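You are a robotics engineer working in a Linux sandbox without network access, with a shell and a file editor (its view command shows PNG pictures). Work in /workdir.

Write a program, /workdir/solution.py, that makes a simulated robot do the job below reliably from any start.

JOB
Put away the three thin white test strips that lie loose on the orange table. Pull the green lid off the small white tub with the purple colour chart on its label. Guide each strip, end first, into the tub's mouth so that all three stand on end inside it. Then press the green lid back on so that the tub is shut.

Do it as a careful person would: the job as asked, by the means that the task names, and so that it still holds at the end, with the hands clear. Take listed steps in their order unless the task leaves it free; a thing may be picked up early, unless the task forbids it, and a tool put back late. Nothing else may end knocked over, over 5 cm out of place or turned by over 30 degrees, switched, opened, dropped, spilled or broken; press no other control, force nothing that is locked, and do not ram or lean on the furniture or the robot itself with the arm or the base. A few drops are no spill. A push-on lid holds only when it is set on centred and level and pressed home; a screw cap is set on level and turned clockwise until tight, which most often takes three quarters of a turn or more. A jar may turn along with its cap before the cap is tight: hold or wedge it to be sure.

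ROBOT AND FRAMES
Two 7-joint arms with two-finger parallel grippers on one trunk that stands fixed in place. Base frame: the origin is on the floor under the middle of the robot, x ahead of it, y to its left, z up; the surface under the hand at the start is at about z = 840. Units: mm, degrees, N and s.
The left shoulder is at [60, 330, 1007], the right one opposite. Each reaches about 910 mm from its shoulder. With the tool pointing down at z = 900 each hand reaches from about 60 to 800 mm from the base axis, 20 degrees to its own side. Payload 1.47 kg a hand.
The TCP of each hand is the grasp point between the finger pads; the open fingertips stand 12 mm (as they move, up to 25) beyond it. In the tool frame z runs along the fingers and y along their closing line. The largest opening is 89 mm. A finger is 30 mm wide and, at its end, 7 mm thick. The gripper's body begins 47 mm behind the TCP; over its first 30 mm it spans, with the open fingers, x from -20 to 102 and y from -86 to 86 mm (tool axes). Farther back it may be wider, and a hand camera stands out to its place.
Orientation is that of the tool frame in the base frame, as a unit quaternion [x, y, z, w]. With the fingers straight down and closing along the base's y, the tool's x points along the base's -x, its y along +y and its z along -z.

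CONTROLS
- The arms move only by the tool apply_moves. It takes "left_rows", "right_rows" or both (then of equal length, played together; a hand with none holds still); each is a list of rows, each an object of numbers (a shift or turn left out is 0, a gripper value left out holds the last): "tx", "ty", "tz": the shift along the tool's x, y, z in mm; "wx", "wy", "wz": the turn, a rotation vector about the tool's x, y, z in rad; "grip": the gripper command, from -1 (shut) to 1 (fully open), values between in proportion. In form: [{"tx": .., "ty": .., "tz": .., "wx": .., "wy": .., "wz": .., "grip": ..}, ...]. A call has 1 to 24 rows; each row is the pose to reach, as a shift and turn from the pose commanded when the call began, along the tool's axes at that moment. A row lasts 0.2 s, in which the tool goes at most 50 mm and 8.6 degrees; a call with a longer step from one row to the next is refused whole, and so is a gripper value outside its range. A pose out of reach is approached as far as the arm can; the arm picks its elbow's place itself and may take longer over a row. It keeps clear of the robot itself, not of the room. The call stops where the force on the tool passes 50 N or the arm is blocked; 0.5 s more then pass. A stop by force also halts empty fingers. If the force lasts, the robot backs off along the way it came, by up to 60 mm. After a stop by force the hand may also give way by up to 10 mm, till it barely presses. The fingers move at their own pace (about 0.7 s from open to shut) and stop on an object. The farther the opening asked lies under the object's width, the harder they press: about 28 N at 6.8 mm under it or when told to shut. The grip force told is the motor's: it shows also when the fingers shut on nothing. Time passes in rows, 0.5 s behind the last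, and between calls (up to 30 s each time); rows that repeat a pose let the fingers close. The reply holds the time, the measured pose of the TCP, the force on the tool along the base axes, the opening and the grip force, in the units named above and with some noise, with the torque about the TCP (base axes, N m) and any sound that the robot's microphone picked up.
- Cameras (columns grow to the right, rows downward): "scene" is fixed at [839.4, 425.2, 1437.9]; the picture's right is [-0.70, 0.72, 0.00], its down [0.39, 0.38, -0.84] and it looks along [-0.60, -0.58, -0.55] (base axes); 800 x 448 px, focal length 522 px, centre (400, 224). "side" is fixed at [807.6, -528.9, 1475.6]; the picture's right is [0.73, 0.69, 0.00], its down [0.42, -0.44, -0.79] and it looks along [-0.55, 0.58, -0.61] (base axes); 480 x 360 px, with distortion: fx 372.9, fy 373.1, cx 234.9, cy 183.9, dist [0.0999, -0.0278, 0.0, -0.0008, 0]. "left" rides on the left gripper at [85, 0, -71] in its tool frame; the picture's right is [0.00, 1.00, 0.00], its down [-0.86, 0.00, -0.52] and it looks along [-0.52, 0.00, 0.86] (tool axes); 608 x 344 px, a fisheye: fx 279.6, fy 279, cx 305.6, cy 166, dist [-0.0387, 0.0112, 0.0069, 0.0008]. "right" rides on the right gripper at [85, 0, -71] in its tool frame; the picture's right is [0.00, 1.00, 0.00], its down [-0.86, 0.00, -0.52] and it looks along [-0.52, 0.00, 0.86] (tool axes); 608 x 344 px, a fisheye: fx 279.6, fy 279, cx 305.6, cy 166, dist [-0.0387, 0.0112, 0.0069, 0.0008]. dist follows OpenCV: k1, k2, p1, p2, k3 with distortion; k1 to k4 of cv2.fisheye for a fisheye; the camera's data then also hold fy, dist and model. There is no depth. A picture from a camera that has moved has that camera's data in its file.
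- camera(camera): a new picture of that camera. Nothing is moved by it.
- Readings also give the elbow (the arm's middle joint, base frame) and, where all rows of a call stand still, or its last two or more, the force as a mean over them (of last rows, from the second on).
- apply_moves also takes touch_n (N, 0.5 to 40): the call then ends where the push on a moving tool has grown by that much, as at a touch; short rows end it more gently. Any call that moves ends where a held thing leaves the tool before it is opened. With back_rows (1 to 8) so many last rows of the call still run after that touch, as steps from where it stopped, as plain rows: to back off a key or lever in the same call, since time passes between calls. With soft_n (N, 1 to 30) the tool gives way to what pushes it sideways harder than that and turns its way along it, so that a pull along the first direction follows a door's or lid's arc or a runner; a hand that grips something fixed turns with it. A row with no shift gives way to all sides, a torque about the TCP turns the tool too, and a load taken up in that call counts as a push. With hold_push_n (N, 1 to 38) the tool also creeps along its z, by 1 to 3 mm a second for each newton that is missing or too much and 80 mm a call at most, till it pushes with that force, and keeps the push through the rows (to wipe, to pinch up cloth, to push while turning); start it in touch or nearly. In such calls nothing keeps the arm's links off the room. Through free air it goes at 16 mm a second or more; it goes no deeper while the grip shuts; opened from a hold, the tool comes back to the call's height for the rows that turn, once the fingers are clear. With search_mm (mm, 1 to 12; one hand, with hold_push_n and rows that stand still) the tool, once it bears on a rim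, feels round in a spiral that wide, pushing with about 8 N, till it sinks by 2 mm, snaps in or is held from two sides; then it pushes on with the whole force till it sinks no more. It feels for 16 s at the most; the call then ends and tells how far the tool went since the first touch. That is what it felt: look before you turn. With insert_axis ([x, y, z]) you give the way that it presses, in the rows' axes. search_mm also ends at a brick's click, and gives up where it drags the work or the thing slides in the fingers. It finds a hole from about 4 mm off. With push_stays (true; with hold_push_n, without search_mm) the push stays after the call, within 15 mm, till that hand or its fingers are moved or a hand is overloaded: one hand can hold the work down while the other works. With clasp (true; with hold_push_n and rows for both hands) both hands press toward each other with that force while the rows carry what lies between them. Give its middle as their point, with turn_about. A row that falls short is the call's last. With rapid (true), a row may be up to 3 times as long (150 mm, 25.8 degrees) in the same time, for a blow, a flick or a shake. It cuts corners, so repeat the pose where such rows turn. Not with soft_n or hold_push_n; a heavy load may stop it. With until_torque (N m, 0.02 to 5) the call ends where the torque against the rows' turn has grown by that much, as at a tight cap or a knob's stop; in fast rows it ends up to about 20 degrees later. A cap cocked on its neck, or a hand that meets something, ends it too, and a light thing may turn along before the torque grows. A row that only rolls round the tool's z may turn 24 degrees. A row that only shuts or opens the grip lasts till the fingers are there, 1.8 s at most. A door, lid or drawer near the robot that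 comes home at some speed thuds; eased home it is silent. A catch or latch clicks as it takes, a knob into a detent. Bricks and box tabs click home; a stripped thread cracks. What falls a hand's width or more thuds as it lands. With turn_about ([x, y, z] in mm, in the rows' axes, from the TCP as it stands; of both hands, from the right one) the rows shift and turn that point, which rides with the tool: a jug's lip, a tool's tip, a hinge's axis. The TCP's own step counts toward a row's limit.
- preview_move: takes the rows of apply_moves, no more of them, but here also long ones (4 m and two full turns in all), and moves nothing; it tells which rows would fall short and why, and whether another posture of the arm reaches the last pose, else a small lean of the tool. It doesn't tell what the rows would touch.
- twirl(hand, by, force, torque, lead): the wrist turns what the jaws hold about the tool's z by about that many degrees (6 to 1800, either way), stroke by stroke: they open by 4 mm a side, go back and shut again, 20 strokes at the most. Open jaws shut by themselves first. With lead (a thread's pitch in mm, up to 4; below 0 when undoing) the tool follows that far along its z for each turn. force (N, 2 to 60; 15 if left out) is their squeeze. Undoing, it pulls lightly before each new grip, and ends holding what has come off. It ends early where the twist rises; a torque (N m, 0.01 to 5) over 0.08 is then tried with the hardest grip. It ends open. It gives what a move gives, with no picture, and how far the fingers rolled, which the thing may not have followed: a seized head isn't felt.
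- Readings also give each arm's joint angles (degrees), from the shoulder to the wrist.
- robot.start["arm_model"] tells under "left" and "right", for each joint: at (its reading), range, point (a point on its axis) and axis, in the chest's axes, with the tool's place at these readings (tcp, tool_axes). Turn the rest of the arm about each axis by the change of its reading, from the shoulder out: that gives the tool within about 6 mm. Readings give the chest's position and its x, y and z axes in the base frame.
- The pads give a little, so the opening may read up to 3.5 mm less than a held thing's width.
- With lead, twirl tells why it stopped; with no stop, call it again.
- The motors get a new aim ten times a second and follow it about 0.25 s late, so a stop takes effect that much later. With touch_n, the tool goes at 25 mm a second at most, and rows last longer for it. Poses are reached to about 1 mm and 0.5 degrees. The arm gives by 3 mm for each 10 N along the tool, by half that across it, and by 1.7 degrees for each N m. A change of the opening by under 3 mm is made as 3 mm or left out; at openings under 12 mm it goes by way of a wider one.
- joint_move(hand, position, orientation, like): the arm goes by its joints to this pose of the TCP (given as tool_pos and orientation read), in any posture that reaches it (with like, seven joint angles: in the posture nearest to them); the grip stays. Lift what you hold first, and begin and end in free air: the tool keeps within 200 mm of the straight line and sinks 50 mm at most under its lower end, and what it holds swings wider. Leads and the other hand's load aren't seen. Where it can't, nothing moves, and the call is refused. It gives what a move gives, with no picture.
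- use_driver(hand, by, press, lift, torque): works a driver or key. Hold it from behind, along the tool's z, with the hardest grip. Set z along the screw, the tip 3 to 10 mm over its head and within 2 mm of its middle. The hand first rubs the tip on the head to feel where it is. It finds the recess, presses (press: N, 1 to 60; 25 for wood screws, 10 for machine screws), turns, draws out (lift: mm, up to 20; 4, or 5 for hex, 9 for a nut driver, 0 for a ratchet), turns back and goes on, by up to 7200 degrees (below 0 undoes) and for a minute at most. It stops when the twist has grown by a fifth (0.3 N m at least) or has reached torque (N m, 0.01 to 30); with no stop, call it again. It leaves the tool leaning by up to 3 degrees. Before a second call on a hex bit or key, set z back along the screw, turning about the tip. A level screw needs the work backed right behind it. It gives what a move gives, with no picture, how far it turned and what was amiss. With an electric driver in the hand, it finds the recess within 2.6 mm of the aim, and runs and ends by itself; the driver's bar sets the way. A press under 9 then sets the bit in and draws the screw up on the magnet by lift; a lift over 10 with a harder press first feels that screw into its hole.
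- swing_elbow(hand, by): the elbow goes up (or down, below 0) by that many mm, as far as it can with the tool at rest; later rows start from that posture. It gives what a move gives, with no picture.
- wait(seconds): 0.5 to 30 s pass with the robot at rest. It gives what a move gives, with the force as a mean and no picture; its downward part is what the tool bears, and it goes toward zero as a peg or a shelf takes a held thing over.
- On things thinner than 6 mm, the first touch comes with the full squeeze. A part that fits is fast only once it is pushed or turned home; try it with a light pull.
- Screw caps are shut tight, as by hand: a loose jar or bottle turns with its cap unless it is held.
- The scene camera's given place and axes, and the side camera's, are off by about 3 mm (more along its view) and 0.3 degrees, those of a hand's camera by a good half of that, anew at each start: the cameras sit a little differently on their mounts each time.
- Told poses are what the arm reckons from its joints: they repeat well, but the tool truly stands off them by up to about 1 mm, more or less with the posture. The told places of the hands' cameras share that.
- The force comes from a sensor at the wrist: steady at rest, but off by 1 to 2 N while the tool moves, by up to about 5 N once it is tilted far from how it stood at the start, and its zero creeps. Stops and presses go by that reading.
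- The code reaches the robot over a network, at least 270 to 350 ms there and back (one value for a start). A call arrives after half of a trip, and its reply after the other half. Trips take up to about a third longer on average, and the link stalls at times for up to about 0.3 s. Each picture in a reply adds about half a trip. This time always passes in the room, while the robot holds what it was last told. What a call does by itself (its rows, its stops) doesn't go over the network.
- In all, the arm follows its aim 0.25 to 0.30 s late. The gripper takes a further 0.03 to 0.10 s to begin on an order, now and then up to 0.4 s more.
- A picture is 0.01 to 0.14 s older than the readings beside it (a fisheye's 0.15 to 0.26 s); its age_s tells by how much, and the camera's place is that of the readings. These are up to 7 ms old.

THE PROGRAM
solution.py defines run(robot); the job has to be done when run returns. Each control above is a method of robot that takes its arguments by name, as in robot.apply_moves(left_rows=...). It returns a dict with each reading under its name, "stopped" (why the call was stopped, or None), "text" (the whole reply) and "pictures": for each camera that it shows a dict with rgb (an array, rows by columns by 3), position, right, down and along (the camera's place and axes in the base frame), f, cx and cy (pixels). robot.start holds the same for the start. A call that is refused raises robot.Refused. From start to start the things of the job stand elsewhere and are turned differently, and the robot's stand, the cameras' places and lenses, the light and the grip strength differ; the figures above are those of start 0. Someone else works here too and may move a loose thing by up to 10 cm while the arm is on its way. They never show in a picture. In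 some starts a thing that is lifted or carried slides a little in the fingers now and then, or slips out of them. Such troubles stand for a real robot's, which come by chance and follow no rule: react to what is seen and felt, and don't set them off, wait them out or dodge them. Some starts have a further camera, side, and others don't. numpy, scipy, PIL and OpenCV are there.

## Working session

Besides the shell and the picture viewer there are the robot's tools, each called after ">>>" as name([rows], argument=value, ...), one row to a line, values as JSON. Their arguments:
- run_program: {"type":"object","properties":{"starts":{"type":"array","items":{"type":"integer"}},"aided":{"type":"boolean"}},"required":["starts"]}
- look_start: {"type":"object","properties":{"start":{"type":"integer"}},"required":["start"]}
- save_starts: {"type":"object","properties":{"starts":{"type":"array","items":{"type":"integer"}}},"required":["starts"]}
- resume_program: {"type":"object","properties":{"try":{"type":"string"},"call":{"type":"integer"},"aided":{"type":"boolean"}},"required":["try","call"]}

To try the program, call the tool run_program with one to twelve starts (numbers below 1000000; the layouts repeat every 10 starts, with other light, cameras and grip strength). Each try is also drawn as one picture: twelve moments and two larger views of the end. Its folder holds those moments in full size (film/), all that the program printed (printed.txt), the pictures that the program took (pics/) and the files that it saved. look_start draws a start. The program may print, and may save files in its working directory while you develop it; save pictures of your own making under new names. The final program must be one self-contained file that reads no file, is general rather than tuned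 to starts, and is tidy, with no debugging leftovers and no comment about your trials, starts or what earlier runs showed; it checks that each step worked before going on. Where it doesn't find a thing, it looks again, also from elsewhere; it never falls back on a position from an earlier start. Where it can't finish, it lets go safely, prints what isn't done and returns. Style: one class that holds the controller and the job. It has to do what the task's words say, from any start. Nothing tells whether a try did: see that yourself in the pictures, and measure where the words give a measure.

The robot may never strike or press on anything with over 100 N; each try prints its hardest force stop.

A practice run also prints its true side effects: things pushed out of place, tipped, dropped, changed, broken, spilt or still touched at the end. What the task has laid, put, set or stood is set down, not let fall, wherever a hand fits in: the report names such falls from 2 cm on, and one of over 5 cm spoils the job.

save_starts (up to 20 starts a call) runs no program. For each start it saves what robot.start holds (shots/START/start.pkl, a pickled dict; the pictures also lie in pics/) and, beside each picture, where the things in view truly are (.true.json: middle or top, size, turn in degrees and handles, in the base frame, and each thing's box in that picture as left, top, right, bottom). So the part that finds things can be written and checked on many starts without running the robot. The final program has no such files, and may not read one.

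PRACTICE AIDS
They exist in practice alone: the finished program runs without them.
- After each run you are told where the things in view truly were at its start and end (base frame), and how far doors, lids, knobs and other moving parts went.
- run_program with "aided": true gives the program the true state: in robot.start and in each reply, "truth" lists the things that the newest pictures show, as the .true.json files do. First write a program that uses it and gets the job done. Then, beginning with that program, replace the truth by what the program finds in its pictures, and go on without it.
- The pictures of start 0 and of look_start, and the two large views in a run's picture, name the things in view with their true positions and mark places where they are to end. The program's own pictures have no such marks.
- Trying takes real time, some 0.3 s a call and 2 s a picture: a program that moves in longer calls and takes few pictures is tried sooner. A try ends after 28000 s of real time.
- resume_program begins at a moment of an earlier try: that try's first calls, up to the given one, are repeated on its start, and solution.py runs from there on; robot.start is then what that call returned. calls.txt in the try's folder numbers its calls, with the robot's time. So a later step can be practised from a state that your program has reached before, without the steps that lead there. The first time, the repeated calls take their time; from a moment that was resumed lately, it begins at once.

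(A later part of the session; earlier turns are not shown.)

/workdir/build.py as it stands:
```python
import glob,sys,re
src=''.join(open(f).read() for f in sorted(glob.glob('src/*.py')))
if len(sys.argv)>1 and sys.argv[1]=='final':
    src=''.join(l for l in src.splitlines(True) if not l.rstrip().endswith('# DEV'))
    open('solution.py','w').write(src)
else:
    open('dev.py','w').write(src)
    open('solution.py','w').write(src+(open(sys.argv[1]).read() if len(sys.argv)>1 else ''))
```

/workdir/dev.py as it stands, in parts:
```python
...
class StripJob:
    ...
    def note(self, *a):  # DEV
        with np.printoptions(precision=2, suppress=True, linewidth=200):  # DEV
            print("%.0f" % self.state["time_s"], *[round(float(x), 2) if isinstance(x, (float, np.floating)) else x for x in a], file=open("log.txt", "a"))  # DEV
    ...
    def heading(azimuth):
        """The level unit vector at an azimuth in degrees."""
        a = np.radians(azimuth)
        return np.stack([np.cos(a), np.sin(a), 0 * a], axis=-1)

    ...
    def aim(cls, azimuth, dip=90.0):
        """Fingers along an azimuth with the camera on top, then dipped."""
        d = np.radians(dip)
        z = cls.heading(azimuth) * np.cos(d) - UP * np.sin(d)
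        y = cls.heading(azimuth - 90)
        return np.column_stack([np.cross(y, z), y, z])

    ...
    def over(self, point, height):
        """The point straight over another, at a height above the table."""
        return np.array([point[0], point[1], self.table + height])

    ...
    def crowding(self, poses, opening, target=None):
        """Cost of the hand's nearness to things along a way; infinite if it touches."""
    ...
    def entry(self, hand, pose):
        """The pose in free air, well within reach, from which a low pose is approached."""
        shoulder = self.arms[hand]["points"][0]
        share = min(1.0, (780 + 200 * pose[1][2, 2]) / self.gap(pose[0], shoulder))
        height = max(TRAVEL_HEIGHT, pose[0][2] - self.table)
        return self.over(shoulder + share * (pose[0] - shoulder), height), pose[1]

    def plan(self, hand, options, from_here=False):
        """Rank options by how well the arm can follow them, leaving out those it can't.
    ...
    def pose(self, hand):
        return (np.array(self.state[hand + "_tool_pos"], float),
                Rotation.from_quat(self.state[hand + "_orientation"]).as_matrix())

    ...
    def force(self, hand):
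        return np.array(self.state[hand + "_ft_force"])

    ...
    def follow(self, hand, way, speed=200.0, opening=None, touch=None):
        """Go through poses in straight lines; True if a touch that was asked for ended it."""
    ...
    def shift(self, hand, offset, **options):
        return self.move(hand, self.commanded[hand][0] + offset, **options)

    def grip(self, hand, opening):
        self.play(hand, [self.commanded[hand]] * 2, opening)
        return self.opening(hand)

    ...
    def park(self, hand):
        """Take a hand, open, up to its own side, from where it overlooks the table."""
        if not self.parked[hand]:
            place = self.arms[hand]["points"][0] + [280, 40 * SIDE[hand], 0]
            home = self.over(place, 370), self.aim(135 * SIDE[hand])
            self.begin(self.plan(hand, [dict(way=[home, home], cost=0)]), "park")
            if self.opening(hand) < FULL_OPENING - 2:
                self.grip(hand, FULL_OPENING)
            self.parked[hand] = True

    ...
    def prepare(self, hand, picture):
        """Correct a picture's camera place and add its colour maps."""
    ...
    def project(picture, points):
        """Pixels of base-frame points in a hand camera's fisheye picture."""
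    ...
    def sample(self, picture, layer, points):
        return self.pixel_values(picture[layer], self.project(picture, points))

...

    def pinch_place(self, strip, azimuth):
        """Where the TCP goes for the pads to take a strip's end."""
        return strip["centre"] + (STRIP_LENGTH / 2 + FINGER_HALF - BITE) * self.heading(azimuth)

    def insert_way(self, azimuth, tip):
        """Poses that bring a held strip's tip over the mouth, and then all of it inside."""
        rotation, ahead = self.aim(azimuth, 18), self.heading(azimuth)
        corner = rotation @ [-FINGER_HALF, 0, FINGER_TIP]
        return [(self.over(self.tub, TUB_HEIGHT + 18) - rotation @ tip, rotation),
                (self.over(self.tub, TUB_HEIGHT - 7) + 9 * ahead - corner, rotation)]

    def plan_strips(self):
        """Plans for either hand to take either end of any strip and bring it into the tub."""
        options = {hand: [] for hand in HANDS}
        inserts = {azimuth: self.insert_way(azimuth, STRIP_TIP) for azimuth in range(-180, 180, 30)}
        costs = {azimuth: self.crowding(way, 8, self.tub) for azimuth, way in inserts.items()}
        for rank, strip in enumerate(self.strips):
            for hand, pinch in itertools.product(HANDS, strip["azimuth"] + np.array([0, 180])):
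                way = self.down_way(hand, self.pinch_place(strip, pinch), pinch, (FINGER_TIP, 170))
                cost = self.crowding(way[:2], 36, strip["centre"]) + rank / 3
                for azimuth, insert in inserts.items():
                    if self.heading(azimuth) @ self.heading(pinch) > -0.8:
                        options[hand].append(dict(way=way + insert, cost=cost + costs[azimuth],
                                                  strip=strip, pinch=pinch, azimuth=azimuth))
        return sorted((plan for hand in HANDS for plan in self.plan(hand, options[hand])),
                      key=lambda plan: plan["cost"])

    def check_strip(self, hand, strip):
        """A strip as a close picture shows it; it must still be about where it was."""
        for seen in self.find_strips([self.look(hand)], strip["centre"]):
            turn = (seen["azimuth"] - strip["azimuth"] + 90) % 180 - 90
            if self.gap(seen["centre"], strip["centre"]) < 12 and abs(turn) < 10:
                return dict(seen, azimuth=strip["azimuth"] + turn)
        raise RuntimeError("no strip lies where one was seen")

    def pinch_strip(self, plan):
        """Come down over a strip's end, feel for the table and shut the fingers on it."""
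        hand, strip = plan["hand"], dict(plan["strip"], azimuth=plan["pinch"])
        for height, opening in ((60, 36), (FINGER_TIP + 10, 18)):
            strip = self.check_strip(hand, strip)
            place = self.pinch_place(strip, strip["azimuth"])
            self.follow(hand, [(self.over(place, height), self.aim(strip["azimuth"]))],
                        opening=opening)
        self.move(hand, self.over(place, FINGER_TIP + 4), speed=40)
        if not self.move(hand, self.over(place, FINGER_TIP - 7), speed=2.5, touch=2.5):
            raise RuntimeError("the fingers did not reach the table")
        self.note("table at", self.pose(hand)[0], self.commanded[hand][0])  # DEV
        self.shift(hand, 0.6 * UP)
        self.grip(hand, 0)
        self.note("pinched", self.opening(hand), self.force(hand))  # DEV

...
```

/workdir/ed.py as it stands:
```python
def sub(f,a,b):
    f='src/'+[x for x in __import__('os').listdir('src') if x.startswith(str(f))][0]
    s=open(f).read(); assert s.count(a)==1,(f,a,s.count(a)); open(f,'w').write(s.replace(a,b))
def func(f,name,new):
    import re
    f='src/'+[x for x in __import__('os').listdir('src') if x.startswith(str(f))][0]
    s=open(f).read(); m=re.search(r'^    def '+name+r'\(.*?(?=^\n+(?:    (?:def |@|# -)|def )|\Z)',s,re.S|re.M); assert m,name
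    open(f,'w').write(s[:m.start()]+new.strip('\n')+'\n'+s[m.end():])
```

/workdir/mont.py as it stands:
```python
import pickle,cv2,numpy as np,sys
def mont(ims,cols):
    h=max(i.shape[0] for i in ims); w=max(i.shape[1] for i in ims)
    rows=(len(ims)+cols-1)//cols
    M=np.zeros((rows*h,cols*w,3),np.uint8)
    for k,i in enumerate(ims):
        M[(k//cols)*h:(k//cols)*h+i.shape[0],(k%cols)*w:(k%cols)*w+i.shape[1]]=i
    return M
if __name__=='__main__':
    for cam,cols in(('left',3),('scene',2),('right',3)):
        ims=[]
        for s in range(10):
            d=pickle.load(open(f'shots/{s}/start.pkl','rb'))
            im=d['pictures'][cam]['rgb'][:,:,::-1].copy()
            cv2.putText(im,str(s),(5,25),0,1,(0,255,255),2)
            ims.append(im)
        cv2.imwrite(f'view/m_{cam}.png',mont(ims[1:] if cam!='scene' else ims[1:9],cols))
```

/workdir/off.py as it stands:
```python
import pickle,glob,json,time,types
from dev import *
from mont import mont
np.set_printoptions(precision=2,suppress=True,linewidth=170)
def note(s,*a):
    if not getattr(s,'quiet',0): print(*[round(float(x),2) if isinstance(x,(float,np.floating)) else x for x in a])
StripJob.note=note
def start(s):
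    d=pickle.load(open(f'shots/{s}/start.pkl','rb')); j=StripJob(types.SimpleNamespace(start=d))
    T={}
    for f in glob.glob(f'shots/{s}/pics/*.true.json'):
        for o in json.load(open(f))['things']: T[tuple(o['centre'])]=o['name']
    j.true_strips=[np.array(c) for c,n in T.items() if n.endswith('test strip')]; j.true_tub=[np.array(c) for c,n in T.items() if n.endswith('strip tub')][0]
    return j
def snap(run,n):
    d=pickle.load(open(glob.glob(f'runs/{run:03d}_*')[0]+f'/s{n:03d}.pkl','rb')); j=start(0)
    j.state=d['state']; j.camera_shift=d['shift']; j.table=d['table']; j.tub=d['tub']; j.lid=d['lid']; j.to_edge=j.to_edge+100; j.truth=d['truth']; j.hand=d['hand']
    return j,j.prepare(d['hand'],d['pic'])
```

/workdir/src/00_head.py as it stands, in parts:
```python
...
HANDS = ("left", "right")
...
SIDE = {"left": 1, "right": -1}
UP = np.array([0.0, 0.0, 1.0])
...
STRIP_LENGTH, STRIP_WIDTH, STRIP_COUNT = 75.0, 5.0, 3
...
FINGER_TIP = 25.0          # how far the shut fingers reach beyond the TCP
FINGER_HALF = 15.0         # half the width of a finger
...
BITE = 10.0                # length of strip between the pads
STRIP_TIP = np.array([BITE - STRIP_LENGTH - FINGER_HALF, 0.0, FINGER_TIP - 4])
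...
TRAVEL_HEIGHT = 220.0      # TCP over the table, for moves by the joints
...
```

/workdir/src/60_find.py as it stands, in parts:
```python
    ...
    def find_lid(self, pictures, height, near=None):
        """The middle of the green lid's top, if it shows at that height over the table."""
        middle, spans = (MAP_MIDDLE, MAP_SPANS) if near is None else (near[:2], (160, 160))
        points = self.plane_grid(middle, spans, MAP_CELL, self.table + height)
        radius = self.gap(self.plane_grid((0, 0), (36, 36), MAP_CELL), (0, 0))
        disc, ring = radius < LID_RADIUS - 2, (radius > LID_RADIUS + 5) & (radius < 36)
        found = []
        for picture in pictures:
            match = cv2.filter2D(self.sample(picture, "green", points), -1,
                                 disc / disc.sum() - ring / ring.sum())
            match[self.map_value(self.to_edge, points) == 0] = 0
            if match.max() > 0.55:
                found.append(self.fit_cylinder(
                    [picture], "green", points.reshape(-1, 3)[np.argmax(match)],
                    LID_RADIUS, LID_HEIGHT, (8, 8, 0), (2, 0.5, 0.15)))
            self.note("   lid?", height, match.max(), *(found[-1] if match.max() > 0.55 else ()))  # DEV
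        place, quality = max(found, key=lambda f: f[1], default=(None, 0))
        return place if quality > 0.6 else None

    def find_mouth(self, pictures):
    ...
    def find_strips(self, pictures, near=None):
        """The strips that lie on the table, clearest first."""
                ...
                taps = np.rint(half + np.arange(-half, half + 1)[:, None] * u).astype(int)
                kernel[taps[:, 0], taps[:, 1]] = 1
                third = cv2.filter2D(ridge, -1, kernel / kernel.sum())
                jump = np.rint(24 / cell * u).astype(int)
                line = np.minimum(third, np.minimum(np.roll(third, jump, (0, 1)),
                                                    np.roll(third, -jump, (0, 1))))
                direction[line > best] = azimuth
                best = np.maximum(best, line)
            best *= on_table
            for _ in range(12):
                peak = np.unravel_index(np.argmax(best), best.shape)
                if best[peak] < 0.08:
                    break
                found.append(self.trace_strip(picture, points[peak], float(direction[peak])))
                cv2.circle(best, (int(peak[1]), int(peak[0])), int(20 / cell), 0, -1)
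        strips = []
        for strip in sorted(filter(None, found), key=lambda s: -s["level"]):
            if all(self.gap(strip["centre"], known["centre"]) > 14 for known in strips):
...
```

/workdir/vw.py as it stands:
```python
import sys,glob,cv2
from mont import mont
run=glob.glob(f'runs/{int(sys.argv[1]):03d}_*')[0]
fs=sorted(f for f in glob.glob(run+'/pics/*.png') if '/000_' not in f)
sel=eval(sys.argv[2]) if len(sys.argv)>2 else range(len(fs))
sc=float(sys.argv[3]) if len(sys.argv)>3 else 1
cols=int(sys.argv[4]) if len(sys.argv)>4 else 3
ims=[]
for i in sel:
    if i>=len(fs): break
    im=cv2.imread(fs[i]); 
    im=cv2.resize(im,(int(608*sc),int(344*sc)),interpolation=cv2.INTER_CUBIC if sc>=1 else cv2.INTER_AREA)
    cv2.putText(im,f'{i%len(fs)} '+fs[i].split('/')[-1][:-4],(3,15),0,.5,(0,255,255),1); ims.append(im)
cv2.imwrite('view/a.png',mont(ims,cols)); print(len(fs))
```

```bash
cd /workdir && cat runs/011_start0/log.txt | cut -c1-260 | head -90; python3 vw.py 11 'range(4,16)' 0.75 3
```

```text
6 begin park left 0.0 {} [ -8. -30.   0. 104.   0. 106. 127.]
6   pic 0 left ['p tub', [432, 51, 884], 0] ['strip', [464, 123, 842], 90] ['strip', [484, -117, 842], 90] ['strip', [504, -227, 842], 90] ['b lid', [432, 51, 924], 0]
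6 camera left [-0.2  0.2  0.4] 0.38
13 begin park right 0.0 {} [ -8. -30.   0. 104.  -0. 106. 127.]
13   pic 1 right
13 camera right [0.1 0.6 2.2] 0.36
13   pic 2 left
13   pic 3 right
13    lid? 91.0 0.95 [431.85  53.85 931.  ] 0.79
13    lid? 91.0 0.72 [ 855.05 -628.9   931.  ] 0.36
13    strip [463.85 120.7  842.5 ] 80.27 0.53 72.0 6.75 0.98 1.0
13    strip [ 502.5  -226.35  842.5 ] 79.4 0.42 78.0 6.75 0.92 1.0
13    strip [ 482.71 -115.96  842.5 ] 80.32 0.36 77.0 7.0 1.02 1.0
13 survey [431.85  53.85 931.  ] True None 3 0
22 begin hold the tub right 3.93 {'azimuth': 90} [  18.   17.    5.  135.  105.   70. -153.]
22   pic 4 right
22    lid? 91.0 0.98 [435.   51.7 931. ] 0.82
24   pic 5 right
24    lid? 91.0 0.93 [434.5  50.2 931. ] 0.94
27   pic 6 right
27    lid? 91.0 0.96 [434.   51.5 931. ] 0.87
30 holding [434.   51.5 931. ] 40.9 [-0.4  0.5  1.1]
33 begin reach the lid left 0.15 {'azimuth': 90} [ 37.   1.   0. 122.   0.  57. 127.]
35   pic 7 left ['p tub', [434, 51, 884], 0] ['b lid', [434, 51, 924], 0]
35    lid? 91.0 0.98 [432.65  52.35 931.  ] 0.91
40 lid gripped 47.2 [2.2 1.6 2.2]
45    reply left {'heard': 'pop'} [432.4  52.4 975.8] [0.0, -0.1, -0.2]
45 pulled 47.2 [ 0.  -0.1 -0.2] [-0.4  0.5  1.9]
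45   pic 8 right ['b lid', [433, 52, 958], 0]
53 laid down [555.3 121.1 864.7]
59 begin park left 0.0 {} [ -8. -30.   0. 104.   0. 106. 127.]
62 tub down [433.8  38.6 894.1]
73 begin park right 0.0 {} [ -8. -30.   0. 104.  -0. 106. 127.]
74   pic 9 left
74   pic 10 right
74    lid? 91.0 0.81 [505.  183.7 931. ] 0.38
74    lid? 91.0 0.8 [495.8   15.85 931.  ] 0.38
74    mouth? 12 [433.8   48.55 928.  ] 0.83
74    lid? 13.0 0.99 [553.15 122.35 853.  ] 0.72
74    lid? 13.0 0.97 [550.65 116.3  853.  ] 0.57
74    strip [463.49 121.02 842.5 ] 80.64 0.46 76.0 7.0 0.93 1.0
74    strip [ 482.15 -117.33  842.5 ] 80.93 0.43 73.0 6.75 1.06 1.0
74    strip [ 501.98 -227.57  842.5 ] 79.37 0.4 77.0 6.75 0.92 1.0
74 survey [433.8   48.55 928.  ] False [553.15 122.35 853.  ] 3 0
80 begin take a strip left 0.9 {'pinch': 81, 'azimuth': 60} [ 46.  32.  23.  99. -61. 110. 144.]
80   pic 11 left ['b lid', [556, 120, 846], 0]
80 SETBACK no strip lies where one was seen
83 begin park left 0.0 {} [ -8. -30.   0. 104.   0. 106. 127.]
83   pic 12 left
83   pic 13 right
83    lid? 91.0 0.83 [504.8 184.2 931. ] 0.39
83    lid? 91.0 0.79 [495.95  15.55 931.  ] 0.38
83    mouth? 12 [433.5   49.55 928.  ] 0.84
83    lid? 13.0 0.99 [553.   123.35 853.  ] 0.72
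83    lid? 13.0 0.97 [550.7 116.2 853. ] 0.58
83    strip [463.8  122.21 842.5 ] 80.58 0.56 74.0 7.0 0.96 1.0
83    strip [ 482.33 -116.93  842.5 ] 80.89 0.42 74.0 6.75 1.05 1.0
83    strip [ 502.07 -227.31  842.5 ] 79.33 0.4 76.0 6.75 0.92 1.0
83 survey [433.5   49.55 928.  ] False [553.   123.35 853.  ] 3 0
89 begin take a strip left 0.9 {'pinch': 81, 'azimuth': 60} [ 46.  32.  23. 100. -61. 110. 144.]
89   pic 14 left
89 SETBACK no strip lies where one was seen
93 begin park left 0.0 {} [ -8. -30.   0. 104.   0. 106. 127.]
93   pic 15 left
93   pic 16 right
93    lid? 91.0 0.82 [497.85 178.05 931.  ] 0.4
93    lid? 91.0 0.8 [496.   15.7 931. ] 0.38
93    mouth? 12 [433.35  48.7  928.  ] 0.83
93    lid? 13.0 0.99 [553.   122.15 853.  ] 0.71
93    lid? 13.0 0.97 [550.7 116.2 853. ] 0.58
93    strip [463.64 121.27 842.5 ] 80.47 0.59 71.5 7.0 0.98 1.0
93    strip [ 482.21 -117.14  842.5 ] 80.81 0.43 75.0 6.75 1.05 1.0
93    strip [ 502.04 -227.56  842.5 ] 79.55 0.41 76.0 6.75 0.92 1.0
93 survey [433.35  48.7  928.  ] False [553.   122.15 853.  ] 3 0
98 begin take a strip left 0.9 {'pinch': 80, 'azimuth': 60} [ 46.  32.  23.  99. -60. 110. 144.]
98   pic 17 left
98 SETBACK no strip lies where one was seen
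101 begin park left 0.0 {} [ -8. -30.   0. 104.   0. 106. 127.]
18
```

View /workdir/view/a.png

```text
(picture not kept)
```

```bash
cd /workdir && python3 - <<'E'
from ed import *
sub(40,"self.aim(135 * SIDE[hand])","self.aim(120 * SIDE[hand], 110)")
func(70,'pinch_place','''
    def pinch_way(self, hand, strip, side):
        """Down to the strip's end, slantwise, since it hardly shows from straight above."""
        azimuth = strip["azimuth"]
        place = strip["centre"] + (STRIP_LENGTH / 2 + FINGER_HALF - BITE) * self.heading(azimuth)
        way = [(self.over(place + aside * self.heading(azimuth + side), height), self.aim(azimuth))
               for aside, height in ((80, TRAVEL_HEIGHT), (22, 60), (0, FINGER_TIP + 12),
                                     (0, FINGER_TIP + 4), (0, 170))]
        return [self.entry(hand, way[0])] + way[1:]
''')
func(70,'plan_strips','''
    def plan_strips(self):
        """Plans for either hand to take either end of any strip and bring it into the tub."""
        options = {hand: [] for hand in HANDS}
        inserts = {azimuth: self.insert_way(azimuth, STRIP_TIP) for azimuth in range(-180, 180, 30)}
        costs = {azimuth: self.crowding(way, 8, self.tub) for azimuth, way in inserts.items()}
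        for strip, hand, end in itertools.product(self.strips, HANDS, (0, 180)):
            strip = dict(strip, azimuth=strip["azimuth"] + end)
            ways = {side: self.pinch_way(hand, strip, side) for side in (90, -90)}
            for side, way in ways.items():
                cost = self.crowding(way, 36, strip["centre"])
                options[hand] += [
                    dict(way=way + insert, cost=cost + costs[azimuth], strip=strip, side=side,
                         pinch=strip["azimuth"],  # DEV
                         azimuth=azimuth) for azimuth, insert in inserts.items()
                    if self.heading(azimuth) @ self.heading(strip["azimuth"]) > -0.8]
        return sorted((plan for hand in HANDS for plan in self.plan(hand, options[hand])),
                      key=lambda plan: plan["cost"])
''')
func(70,'pinch_strip','''
    def pinch_strip(self, plan):
        """Come down over a strip's end, feel for the table and shut the fingers on it."""
        hand, strip = plan["hand"], plan["strip"]
        for stretch, speed, opening in ((slice(1, 2), 150, 36), (slice(2, 4), 50, 18)):
            strip = self.check_strip(hand, strip)
            self.follow(hand, self.pinch_way(hand, strip, plan["side"])[stretch], speed, opening)
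        if not self.shift(hand, -11 * UP, speed=2.5, touch=2.5):
            raise RuntimeError("the fingers did not reach the table")
        self.note("table at", self.pose(hand)[0], self.commanded[hand][0])  # DEV
        self.shift(hand, 0.6 * UP)
        self.grip(hand, 0)
        self.note("pinched", self.opening(hand), self.force(hand))  # DEV
''')
sub(60,'''            self.note("   lid?", height, match.max(), *(found[-1] if match.max() > 0.55 else ()))  # DEV
        place, quality = max(found, key=lambda f: f[1], default=(None, 0))
''','''        place, quality = max(found, key=lambda f: f[1], default=(None, 0))
        self.note("   lid?", height, place, quality)  # DEV
''')
E
python3 build.py
```

```text
(no output)
```

>>> run_program(starts=[0], aided=true)

```text
start 0: the program ran to its end; ended at 165 s after 71 calls; force stops 0; side effects: none; picture: runs/012_start0/film.png
truly, at the start (base frame, mm): chlorine strip tub middle [432.0, 51.0, 884.0], turned -18.0 degrees; chlorine test strip middle [464.0, 123.0, 842.0], turned -10.0 degrees; chlorine test strip middle [484.0, -117.0, 842.0], turned 170.0 degrees; chlorine test strip middle [504.0, -227.0, 842.0], turned -10.0 degrees; chlorine strip tub lid middle [432.0, 51.0, 924.0], turned -18.0 degrees; scrubbing brush middle [650.0, 283.0, 882.0], turned -86.0 degrees; grout brush middle [664.0, 98.0, 848.0], turned -90.0 degrees
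truly, at the end (base frame, mm): chlorine strip tub middle [434.0, 52.0, 884.0], turned -18.0 degrees; chlorine test strip middle [464.0, 123.0, 842.0], turned -10.0 degrees; chlorine test strip middle [484.0, -117.0, 842.0], turned 170.0 degrees; chlorine test strip middle [504.0, -227.0, 842.0], turned -10.0 degrees; biofilm spray trigger middle [660.0, -523.0, 1065.0], turned to -0.0 degrees (shut 0.0, open 20.0)
truly, parts that move: biofilm spray trigger turns from 0 (shut) to 20 (open) degrees: -0 at the start, -0 to -0 on the way, -0 at the end; power key slides from 0 (shut) to 2 (open) mm: -0 at the start, -0 to -0 on the way, -0 at the end; zero key slides from 0 (shut) to 2 (open) mm: -0 at the start, -0 to -0 on the way, -0 at the end; read key slides from 0 (shut) to 2 (open) mm: -0 at the start, -0 to -0 on the way, -0 at the end
Setback: no strip lies where one was seen
Setback: no strip lies where one was seen
Setback: no strip lies where one was seen
inside 0 shut False
```

```bash
cd /workdir && ls runs | tail -2 && cat runs/$(ls runs | tail -1)/log.txt | cut -c1-260 | tail -n +28 | head -120
```

```text
011_start0
012_start0
42   pic 8 right ['b lid', [433, 51, 958], 0]
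50 laid down [572.2  76.5 864.1]
56 begin park left 0.0 {} [-27. -35.  -0. 110.  21. 103.  98.]
59 tub down [434.3  39.7 893.5]
68 begin park right 0.0 {} [-27. -35.  -0. 110.  20. 102.  98.]
70   pic 9 left ['p tub', [434, 52, 884], 0]
70   pic 10 right
70    lid? 91.0 [516.35 158.5  931.  ] 0.38
70    mouth? 12 [434.15  47.2  928.  ] 0.78
70    lid? 13.0 [569.3  77.5 853. ] 0.68
70    strip [463.75 120.97 842.5 ] 80.03 0.55 72.0 7.25 0.96 1.0
70    strip [ 483.61 -118.25  842.5 ] 82.03 0.42 85.0 9.0 1.03 0.97
78 begin get a view left 1.0 {'bearing': 183, 'elevation': 65} [  42.  -10.   -0.  111.    0.   79. -135.]
79   pic 11 left ['b lid', [573, 75, 846], 0]
79    lid? 91.0 [516.3  158.55 931.  ] 0.38
79    mouth? 12 [435.15  52.4  928.  ] 0.95
79    lid? 13.0 [570.15  75.85 853.  ] 0.78
79    strip [464.65 123.06 842.5 ] 80.73 0.69 76.0 4.75 0.92 1.0
79    strip [ 484.64 -115.52  842.5 ] 80.79 0.67 75.0 6.0 0.89 1.0
79    strip [ 504.55 -225.1   842.5 ] 80.2 0.66 77.0 6.5 0.85 1.0
79 survey [435.15  52.4  928.  ] False [570.15  75.85 853.  ] 3 0
86 begin park left 0.0 {} [-27. -35.  -0. 110.  21. 103.  98.]
91 begin take a strip left 0.75 {'pinch': 82, 'azimuth': 90} [ 62.  51.  -9.  66. -35. 123. 139.]
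91   pic 12 left
91    strip [ 501.82 -227.88  842.5 ] 80.17 0.66 78.0 4.75 0.95 1.0
91    strip [ 482.1  -117.32  842.5 ] 80.56 0.62 75.0 3.75 0.98 1.0
94   pic 13 left
94 SETBACK no strip lies where one was seen
100 begin park left 0.0 {} [-27. -35.  -0. 110.  21. 103.  98.]
101   pic 14 left
101   pic 15 right
101    lid? 91.0 [516.8 158.1 931. ] 0.37
101    mouth? 12 [435.15  47.25 928.  ] 0.78
101    lid? 13.0 [570.35  77.35 853.  ] 0.68
101    strip [464.05 120.96 842.5 ] 80.71 0.44 74.0 7.25 0.92 1.0
101    strip [ 483.03 -114.98  842.5 ] 80.83 0.36 73.0 6.75 1.0 1.0
109 begin get a view left 1.0 {'bearing': 183, 'elevation': 65} [  42.  -10.   -0.  111.    0.   79. -135.]
110   pic 16 left
110    lid? 91.0 [516.8 158.1 931. ] 0.37
110    mouth? 12 [435.15  52.25 928.  ] 0.94
110    lid? 13.0 [570.    75.65 853.  ] 0.78
110    strip [ 484.56 -115.77  842.5 ] 80.62 0.73 74.5 6.0 0.92 1.0
110    strip [464.68 123.8  842.5 ] 80.45 0.71 74.0 4.75 0.95 1.0
110    strip [ 504.29 -226.04  842.5 ] 80.23 0.62 77.0 6.5 0.86 1.0
110 survey [435.15  52.25 928.  ] False [570.    75.65 853.  ] 3 0
117 begin park left 0.0 {} [-27. -35.  -0. 110.  21. 103.  98.]
122 begin take a strip left 0.75 {'pinch': 81, 'azimuth': 90} [ 62.  51.  -9.  66. -35. 123. 139.]
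122   pic 17 left
122    strip [ 482.15 -117.33  842.5 ] 80.61 0.68 75.0 3.75 1.01 1.0
122    strip [ 501.68 -229.16  842.5 ] 80.26 0.64 77.0 4.75 0.94 1.0
126   pic 18 left
126 SETBACK no strip lies where one was seen
131 begin park left 0.0 {} [-27. -35.  -0. 110.  21. 103.  98.]
132   pic 19 left
132   pic 20 right
132    lid? 91.0 [517.  158.1 931. ] 0.37
132    mouth? 12 [434.15  47.1  928.  ] 0.77
132    lid? 13.0 [570.95  77.35 853.  ] 0.69
132    strip [463.9  121.65 842.5 ] 80.87 0.58 73.0 7.25 0.98 1.0
132    strip [ 483.79 -118.31  842.5 ] 81.52 0.44 80.0 8.75 1.01 0.99
141 begin get a view left 1.0 {'bearing': 183, 'elevation': 65} [  42.  -10.    0.  111.    0.   79. -135.]
142   pic 21 left
142    lid? 91.0 [517.  158.1 931. ] 0.37
142    mouth? 12 [435.15  52.25 928.  ] 0.95
142    lid? 13.0 [570.15  75.5  853.  ] 0.78
142    strip [464.62 123.01 842.5 ] 80.61 0.73 73.5 4.75 0.92 1.0
142    strip [ 484.55 -115.76  842.5 ] 80.34 0.69 74.0 6.0 0.91 1.0
142    strip [ 504.42 -225.84  842.5 ] 80.39 0.66 78.0 6.5 0.87 1.0
142 survey [435.15  52.25 928.  ] False [570.15  75.5  853.  ] 3 0
149 begin park left 0.0 {} [-27. -35.  -0. 110.  21. 103.  98.]
154 begin take a strip left 0.75 {'pinch': 82, 'azimuth': 90} [ 62.  51.  -9.  66. -35. 123. 139.]
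154   pic 22 left
154    strip [ 501.62 -228.8   842.5 ] 80.17 0.62 77.0 4.75 0.93 1.0
154    strip [ 482.11 -117.19  842.5 ] 80.51 0.6 75.0 3.75 0.99 1.0
158   pic 23 left
158 SETBACK no strip lies where one was seen
163 begin park left 0.0 {} [-27. -35.  -0. 110.  21. 103.  98.]
```

```bash
cd /workdir && python3 vw.py 12 '[9,10,12,13]' 1.2 2; cat > t2.py <<'E'
from off import *
for n in (10,13,18):
    j,p=snap(12,n); j.verbose=1; print(n)
    j.find_strips([p],None if n==10 else np.array([484,-117,842.]))
E
python3 t2.py
```

```text
24
10
   no strip [ 670.84 -565.15  842.5 ] 98.35 0.49 96.0 8.0 0.0 1.0
   no strip [ 670.68 -562.43  842.5 ] 96.25 0.48 98.5 8.25 0.0 0.99
   no strip [ 748.48 -402.    842.5 ] 89.87 0.48 71.0 11.5 0.0 0.86
   no strip [ 692.98 -357.46  842.5 ] -0.89 0.58 102.5 11.5 0.0 1.15
   no strip [ 710.48 -402.24  842.5 ] 89.83 0.44 72.5 11.25 0.0 1.14
   no strip [ 711.11 -516.49  842.5 ] 171.97 0.45 132.5 7.75 0.0 0.96
   no strip [ 636.83 -557.28  842.5 ] 88.81 0.43 89.5 7.75 0.0 0.69
   no strip [ 710.34 -402.22  842.5 ] 90.14 0.43 72.5 11.5 0.0 1.14
   no strip [ 712.01 -446.47  842.5 ] 2.85 0.48 66.0 11.75 0.0 1.14
   no strip [ 709.71 -516.29  842.5 ] 172.06 0.45 130.0 7.75 0.0 0.96
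   no strip [ 715.   -370.33  842.5 ] 31.55 0.36 88.0 9.5 0.0 1.03
   strip [ 482.98 -115.23  842.5 ] 80.73 0.35 73.0 6.75 1.0 1.0
13
   no strip [ 482.37 -116.67  842.5 ] 80.55 0.8 75.0 2.25 0.03 0.97
   no strip [345.81  21.93 842.5 ] 77.31 0.54 51.0 8.5 0.48 1.05
   no strip [ 482.33 -116.9   842.5 ] 80.55 0.8 75.0 2.25 0.03 0.98
   no strip [ 373.68 -236.48  842.5 ] 73.49 0.11 128.0 5.75 0.0 0.42
18
   no strip [345.85  21.58 842.5 ] 77.19 0.55 51.0 8.5 0.48 1.05
   no strip [ 482.24 -116.88  842.5 ] 80.65 0.57 76.0 2.25 0.05 0.88
   no strip [ 482.22 -117.01  842.5 ] 80.65 0.58 76.0 2.25 0.05 0.88
```

View /workdir/view/a.png

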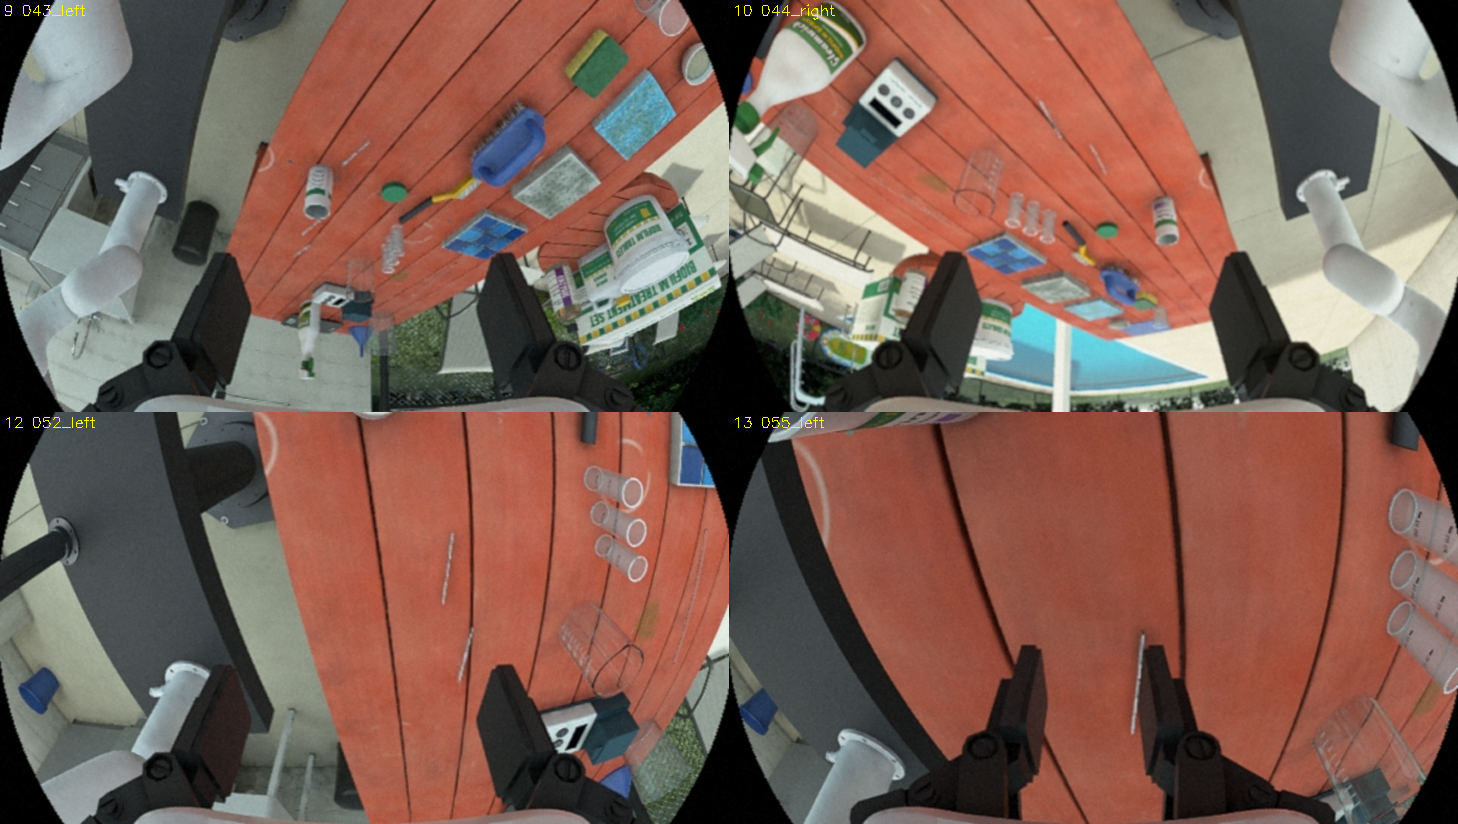

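```bash
cd /workdir && python3 - <<'E'
from ed import *
sub(60,'''            best *= on_table
''','''            best *= on_table & (cv2.blur(self.sample(picture, "orange", points),
                                         (2 * half, 2 * half)) > 0.55)
''')
sub(70,"(22, 60)","(18, 60)")
sub(70,"(slice(1, 2), 150, 36)","(slice(1, 2), 150, 50)")
sub(70,"self.crowding(way, 36, strip","self.crowding(way, 40, strip")
E
python3 build.py; python3 t2.py | head -8
cat > t3.py <<'E'
from off import *
ims=[]
for n in (0,1,6,7):
    j,p=snap(12,n); j.camera_shift=snap(12,8)[0].camera_shift; h=j.hand
    d=pickle.load(open(f'runs/012_start0/s{n:03d}.pkl','rb')); p=j.prepare(h,d['pic'])
    pos,R=j.pose(h); print(n,h,pos,j.camera_shift[h],p['cx'],p['cy'],(d['pic']['position']-pos)@R,p['right']@R,j.opening(h))
    im=cv2.resize(p['rgb'][:,:,::-1],None,fx=3,fy=3,interpolation=cv2.INTER_CUBIC)
    o=j.opening(h)/2
    for s in (1,-1):
        for q in np.linspace((-15,s*o,-18),(-15,s*o,6),5).tolist()+np.linspace((15,s*o,-18),(15,s*o,6),5).tolist():
            u=(j.project(p,pos+R@q)+.5)*3; cv2.circle(im,(int(u[0]),int(u[1])),1,(0,255,255),-1)
    ims.append(im[500:950,550:1300])
cv2.imwrite('view/a.png',mont(ims,2))
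E
python3 t3.py
```

```text
10
   no strip [340.08  19.2  842.5 ] 74.17 0.31 55.0 10.25 1.0 1.06
   no strip [340.7   36.65 842.5 ] 100.08 0.25 58.0 10.75 0.93 1.05
   no strip [ 693.81 -152.1   842.5 ] 49.0 0.14 129.0 11.5 0.88 0.91
   no strip [ 714.32 -129.47  842.5 ] 43.43 0.12 113.5 10.0 0.97 0.87
   no strip [ 667.07 -180.38  842.5 ] 36.45 0.1 99.5 7.25 0.98 0.89
   no strip [ 717.26 -125.69  842.5 ] 39.09 0.12 122.5 10.5 1.0 0.85
   strip [ 502.81 -227.34  842.5 ] 79.57 0.37 85.0 6.5 0.88 1.0
0 left [ 339.9  369.7 1210.5] [-0.4  0.4  0.8] 305.6 166.0 [ 86.01   0.47 -70.69] [ 0.  1. -0.] 88.8
1 right [ 339.6 -370.1 1209.8] [-0.5  0.7  2.3] 305.6 166.0 [ 84.71  -0.88 -70.42] [0. 1. 0.] 88.8
6 right [434.   35.3 893.8] [-0.5  0.7  2.3] 305.6 166.0 [ 84.92   1.1  -70.69] [0. 1. 0.] 70.0
7 left [434.4  52.5 974.8] [-0.4  0.4  0.8] 305.6 166.0 [ 85.9   -0.68 -70.18] [-0.  1. -0.] 64.0
```

View /workdir/view/a.png

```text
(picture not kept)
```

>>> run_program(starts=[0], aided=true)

```text
start 0: the program ran to its end; ended at 193 s after 86 calls; force stops 0; side effects: none; picture: runs/013_start0/film.png
truly, at the start (base frame, mm): chlorine strip tub middle [432.0, 51.0, 884.0], turned -18.0 degrees; chlorine test strip middle [464.0, 123.0, 842.0], turned -10.0 degrees; chlorine test strip middle [484.0, -117.0, 842.0], turned 170.0 degrees; chlorine test strip middle [504.0, -227.0, 842.0], turned -10.0 degrees; chlorine strip tub lid middle [432.0, 51.0, 924.0], turned -18.0 degrees; scrubbing brush middle [650.0, 283.0, 882.0], turned -86.0 degrees; grout brush middle [664.0, 98.0, 848.0], turned -90.0 degrees
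truly, at the end (base frame, mm): chlorine strip tub middle [434.0, 51.0, 884.0], turned -18.0 degrees; chlorine test strip middle [464.0, 123.0, 842.0], turned -10.0 degrees; chlorine test strip middle [482.0, -117.0, 842.0], turned 82.0 degrees; chlorine test strip middle [504.0, -227.0, 842.0], turned -10.0 degrees; biofilm spray trigger middle [660.0, -523.0, 1065.0], turned to -0.0 degrees (shut 0.0, open 20.0)
truly, parts that move: biofilm spray trigger turns from 0 (shut) to 20 (open) degrees: -0 at the start, -0 to -0 on the way, -0 at the end; power key slides from 0 (shut) to 2 (open) mm: -0 at the start, -0 to -0 on the way, -0 at the end; zero key slides from 0 (shut) to 2 (open) mm: -0 at the start, -0 to -0 on the way, -0 at the end; read key slides from 0 (shut) to 2 (open) mm: -0 at the start, -0 to -0 on the way, -0 at the end
Setback: found no way to get a view
Setback: found no way to get a view
Setback: found no way to get a view
inside 0 shut False
```

```bash
cd /workdir && cat > lg <<'E'
#!/bin/bash
# lg RUN [pattern to drop]
cat runs/$(printf %03d $1)_*/log.txt | grep -vE "begin park|pic [0-9]+ (left|right)$|${2:-XXX}" | cut -c1-240
E
chmod +x lg; ./lg 13 | tail -n +22 | head -100
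```

```text
44   pic 8 right ['b lid', [432, 52, 958], 0]
51 laid down [549.9 188.5 864.2]
60 tub down [434.1  37.5 894.1]
71    lid? 91.0 [500.3  51.1 931. ] 0.31
71    mouth? 12 [433.65  47.35 928.  ] 0.76
71    lid? 13.0 [547.8 189.  853. ] 0.74
71    strip [464.25 121.54 842.5 ] 80.75 0.45 74.0 7.0 0.93 1.0
71    strip [ 503.07 -227.16  842.5 ] 79.48 0.42 76.0 6.5 0.92 1.0
71    strip [ 484.15 -117.43  842.5 ] 83.02 0.42 81.0 9.0 1.02 0.95
71    strip [337.22  52.51 842.5 ] 112.01 0.36 71.0 9.0 1.0 0.73
71    strip [ 657.54 -187.98  842.5 ] 36.03 0.14 69.0 7.75 0.88 1.0
71 survey [433.65  47.35 928.  ] False [547.8 189.  853. ] 5 0
78 begin take a strip left 0.75 {'pinch': 83, 'azimuth': 90} [ 62.  52.  -9.  64. -35. 124. 139.]
78   pic 11 left ['b lid', [550, 188, 846], 0]
78    strip [ 482.7  -117.39  842.5 ] 80.47 0.63 76.0 3.75 0.97 1.0
78    strip [ 502.74 -228.15  842.5 ] 80.28 0.61 75.0 4.75 0.92 1.0
81    strip [ 482.43 -117.18  842.5 ] 80.56 0.78 76.0 2.25 0.98 1.0
81    strip [ 643.7  -244.15  842.5 ] 113.13 0.26 78.5 7.75 0.9 0.85
88 table at [489.9 -75.1 864.6] [489.4  -75.25 864.6 ]
90 pinched 0.3 [0.  0.2 0.2]
95 swing refused right [ 370.03  123.17 1153.35] [ 60.17  24.14   0.    53.74  -9.68 105.43 -72.16] [-27.6 -34.9   0.4 110.4  20.9 102.6  97.7]
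95 SETBACK found no way to get a view
103 laid down [489.8 -74.9 865.4]
112   pic 13 left ['strip', [483, -117, 842], 90]
112    lid? 91.0 [500.3  51.  931. ] 0.31
112    mouth? 12 [433.3  47.2 928. ] 0.75
112    lid? 13.0 [547.15 189.   853.  ] 0.73
112    strip [463.74 120.46 842.5 ] 80.01 0.58 74.5 7.25 0.98 1.0
112    strip [ 483.16 -117.62  842.5 ] 83.0 0.48 80.0 8.75 1.03 0.97
112    strip [ 503.04 -227.44  842.5 ] 79.63 0.42 76.0 6.5 0.92 1.0
112    strip [337.28  52.09 842.5 ] 112.14 0.33 70.0 9.0 0.98 0.74
112    strip [ 657.21 -188.43  842.5 ] 36.12 0.13 69.0 7.75 0.88 0.99
112 survey [433.3  47.2 928. ] False [547.15 189.   853.  ] 5 0
120 begin take a strip left 0.75 {'pinch': 83, 'azimuth': 90} [ 62.  51.  -9.  64. -35. 124. 139.]
120    strip [ 481.28 -117.63  842.5 ] 80.63 0.63 74.0 3.75 0.98 1.0
120    strip [ 501.73 -227.86  842.5 ] 80.4 0.61 77.0 4.75 0.9 1.0
123    strip [ 481.54 -116.99  842.5 ] 80.75 0.82 75.0 2.25 1.01 1.0
123    strip [ 641.59 -240.51  842.5 ] 112.55 0.26 72.0 7.75 0.88 0.86
129 table at [488.4 -75.3 864.7] [488.38 -75.04 864.7 ]
132 pinched 0.3 [0.  0.2 0.2]
136 swing refused right [ 369.68  123.02 1153.35] [ 60.2   24.04  -0.    53.9   -9.68 105.38 -72.13] [-27.6 -34.9   0.4 110.4  20.9 102.6  97.7]
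136 SETBACK found no way to get a view
145 laid down [488.5 -74.7 865.4]
152   pic 17 left ['strip', [482, -116, 842], 90]
152    lid? 91.0 [500.15  50.7  931.  ] 0.31
152    mouth? 12 [433.65  47.35 928.  ] 0.78
152    lid? 13.0 [547.7  188.85 853.  ] 0.74
152    strip [463.87 120.95 842.5 ] 80.31 0.54 74.0 7.0 0.97 1.0
152    strip [ 482.21 -121.4   842.5 ] 82.03 0.47 67.5 9.0 1.03 1.0
152    strip [ 503.39 -225.87  842.5 ] 79.48 0.42 79.0 6.25 0.91 1.0
152    strip [337.14  52.87 842.5 ] 111.9 0.33 71.0 8.75 1.0 0.77
152 survey [433.65  47.35 928.  ] False [547.7  188.85 853.  ] 4 0
160 begin take a strip left 0.75 {'pinch': 82, 'azimuth': 90} [ 63.  52.  -9.  64. -35. 124. 139.]
160    strip [ 501.59 -228.51  842.5 ] 80.4 0.63 77.0 4.75 0.91 1.0
160    strip [ 480.58 -116.89  842.5 ] 80.95 0.62 74.0 3.75 0.97 1.0
163    strip [ 481.41 -116.17  842.5 ] 81.04 0.76 74.0 2.25 0.98 1.0
170 table at [488.4 -74.2 864.9] [488.03 -74.19 864.9 ]
172 pinched 0.3 [0.  0.  0.2]
176 swing refused right [ 370.03  123.17 1153.35] [ 60.17  24.14   0.    53.74  -9.68 105.43 -72.16] [-27.6 -34.9   0.4 110.4  20.9 102.6  97.7]
176 SETBACK found no way to get a view
185 laid down [488.  -74.5 865.7]
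```

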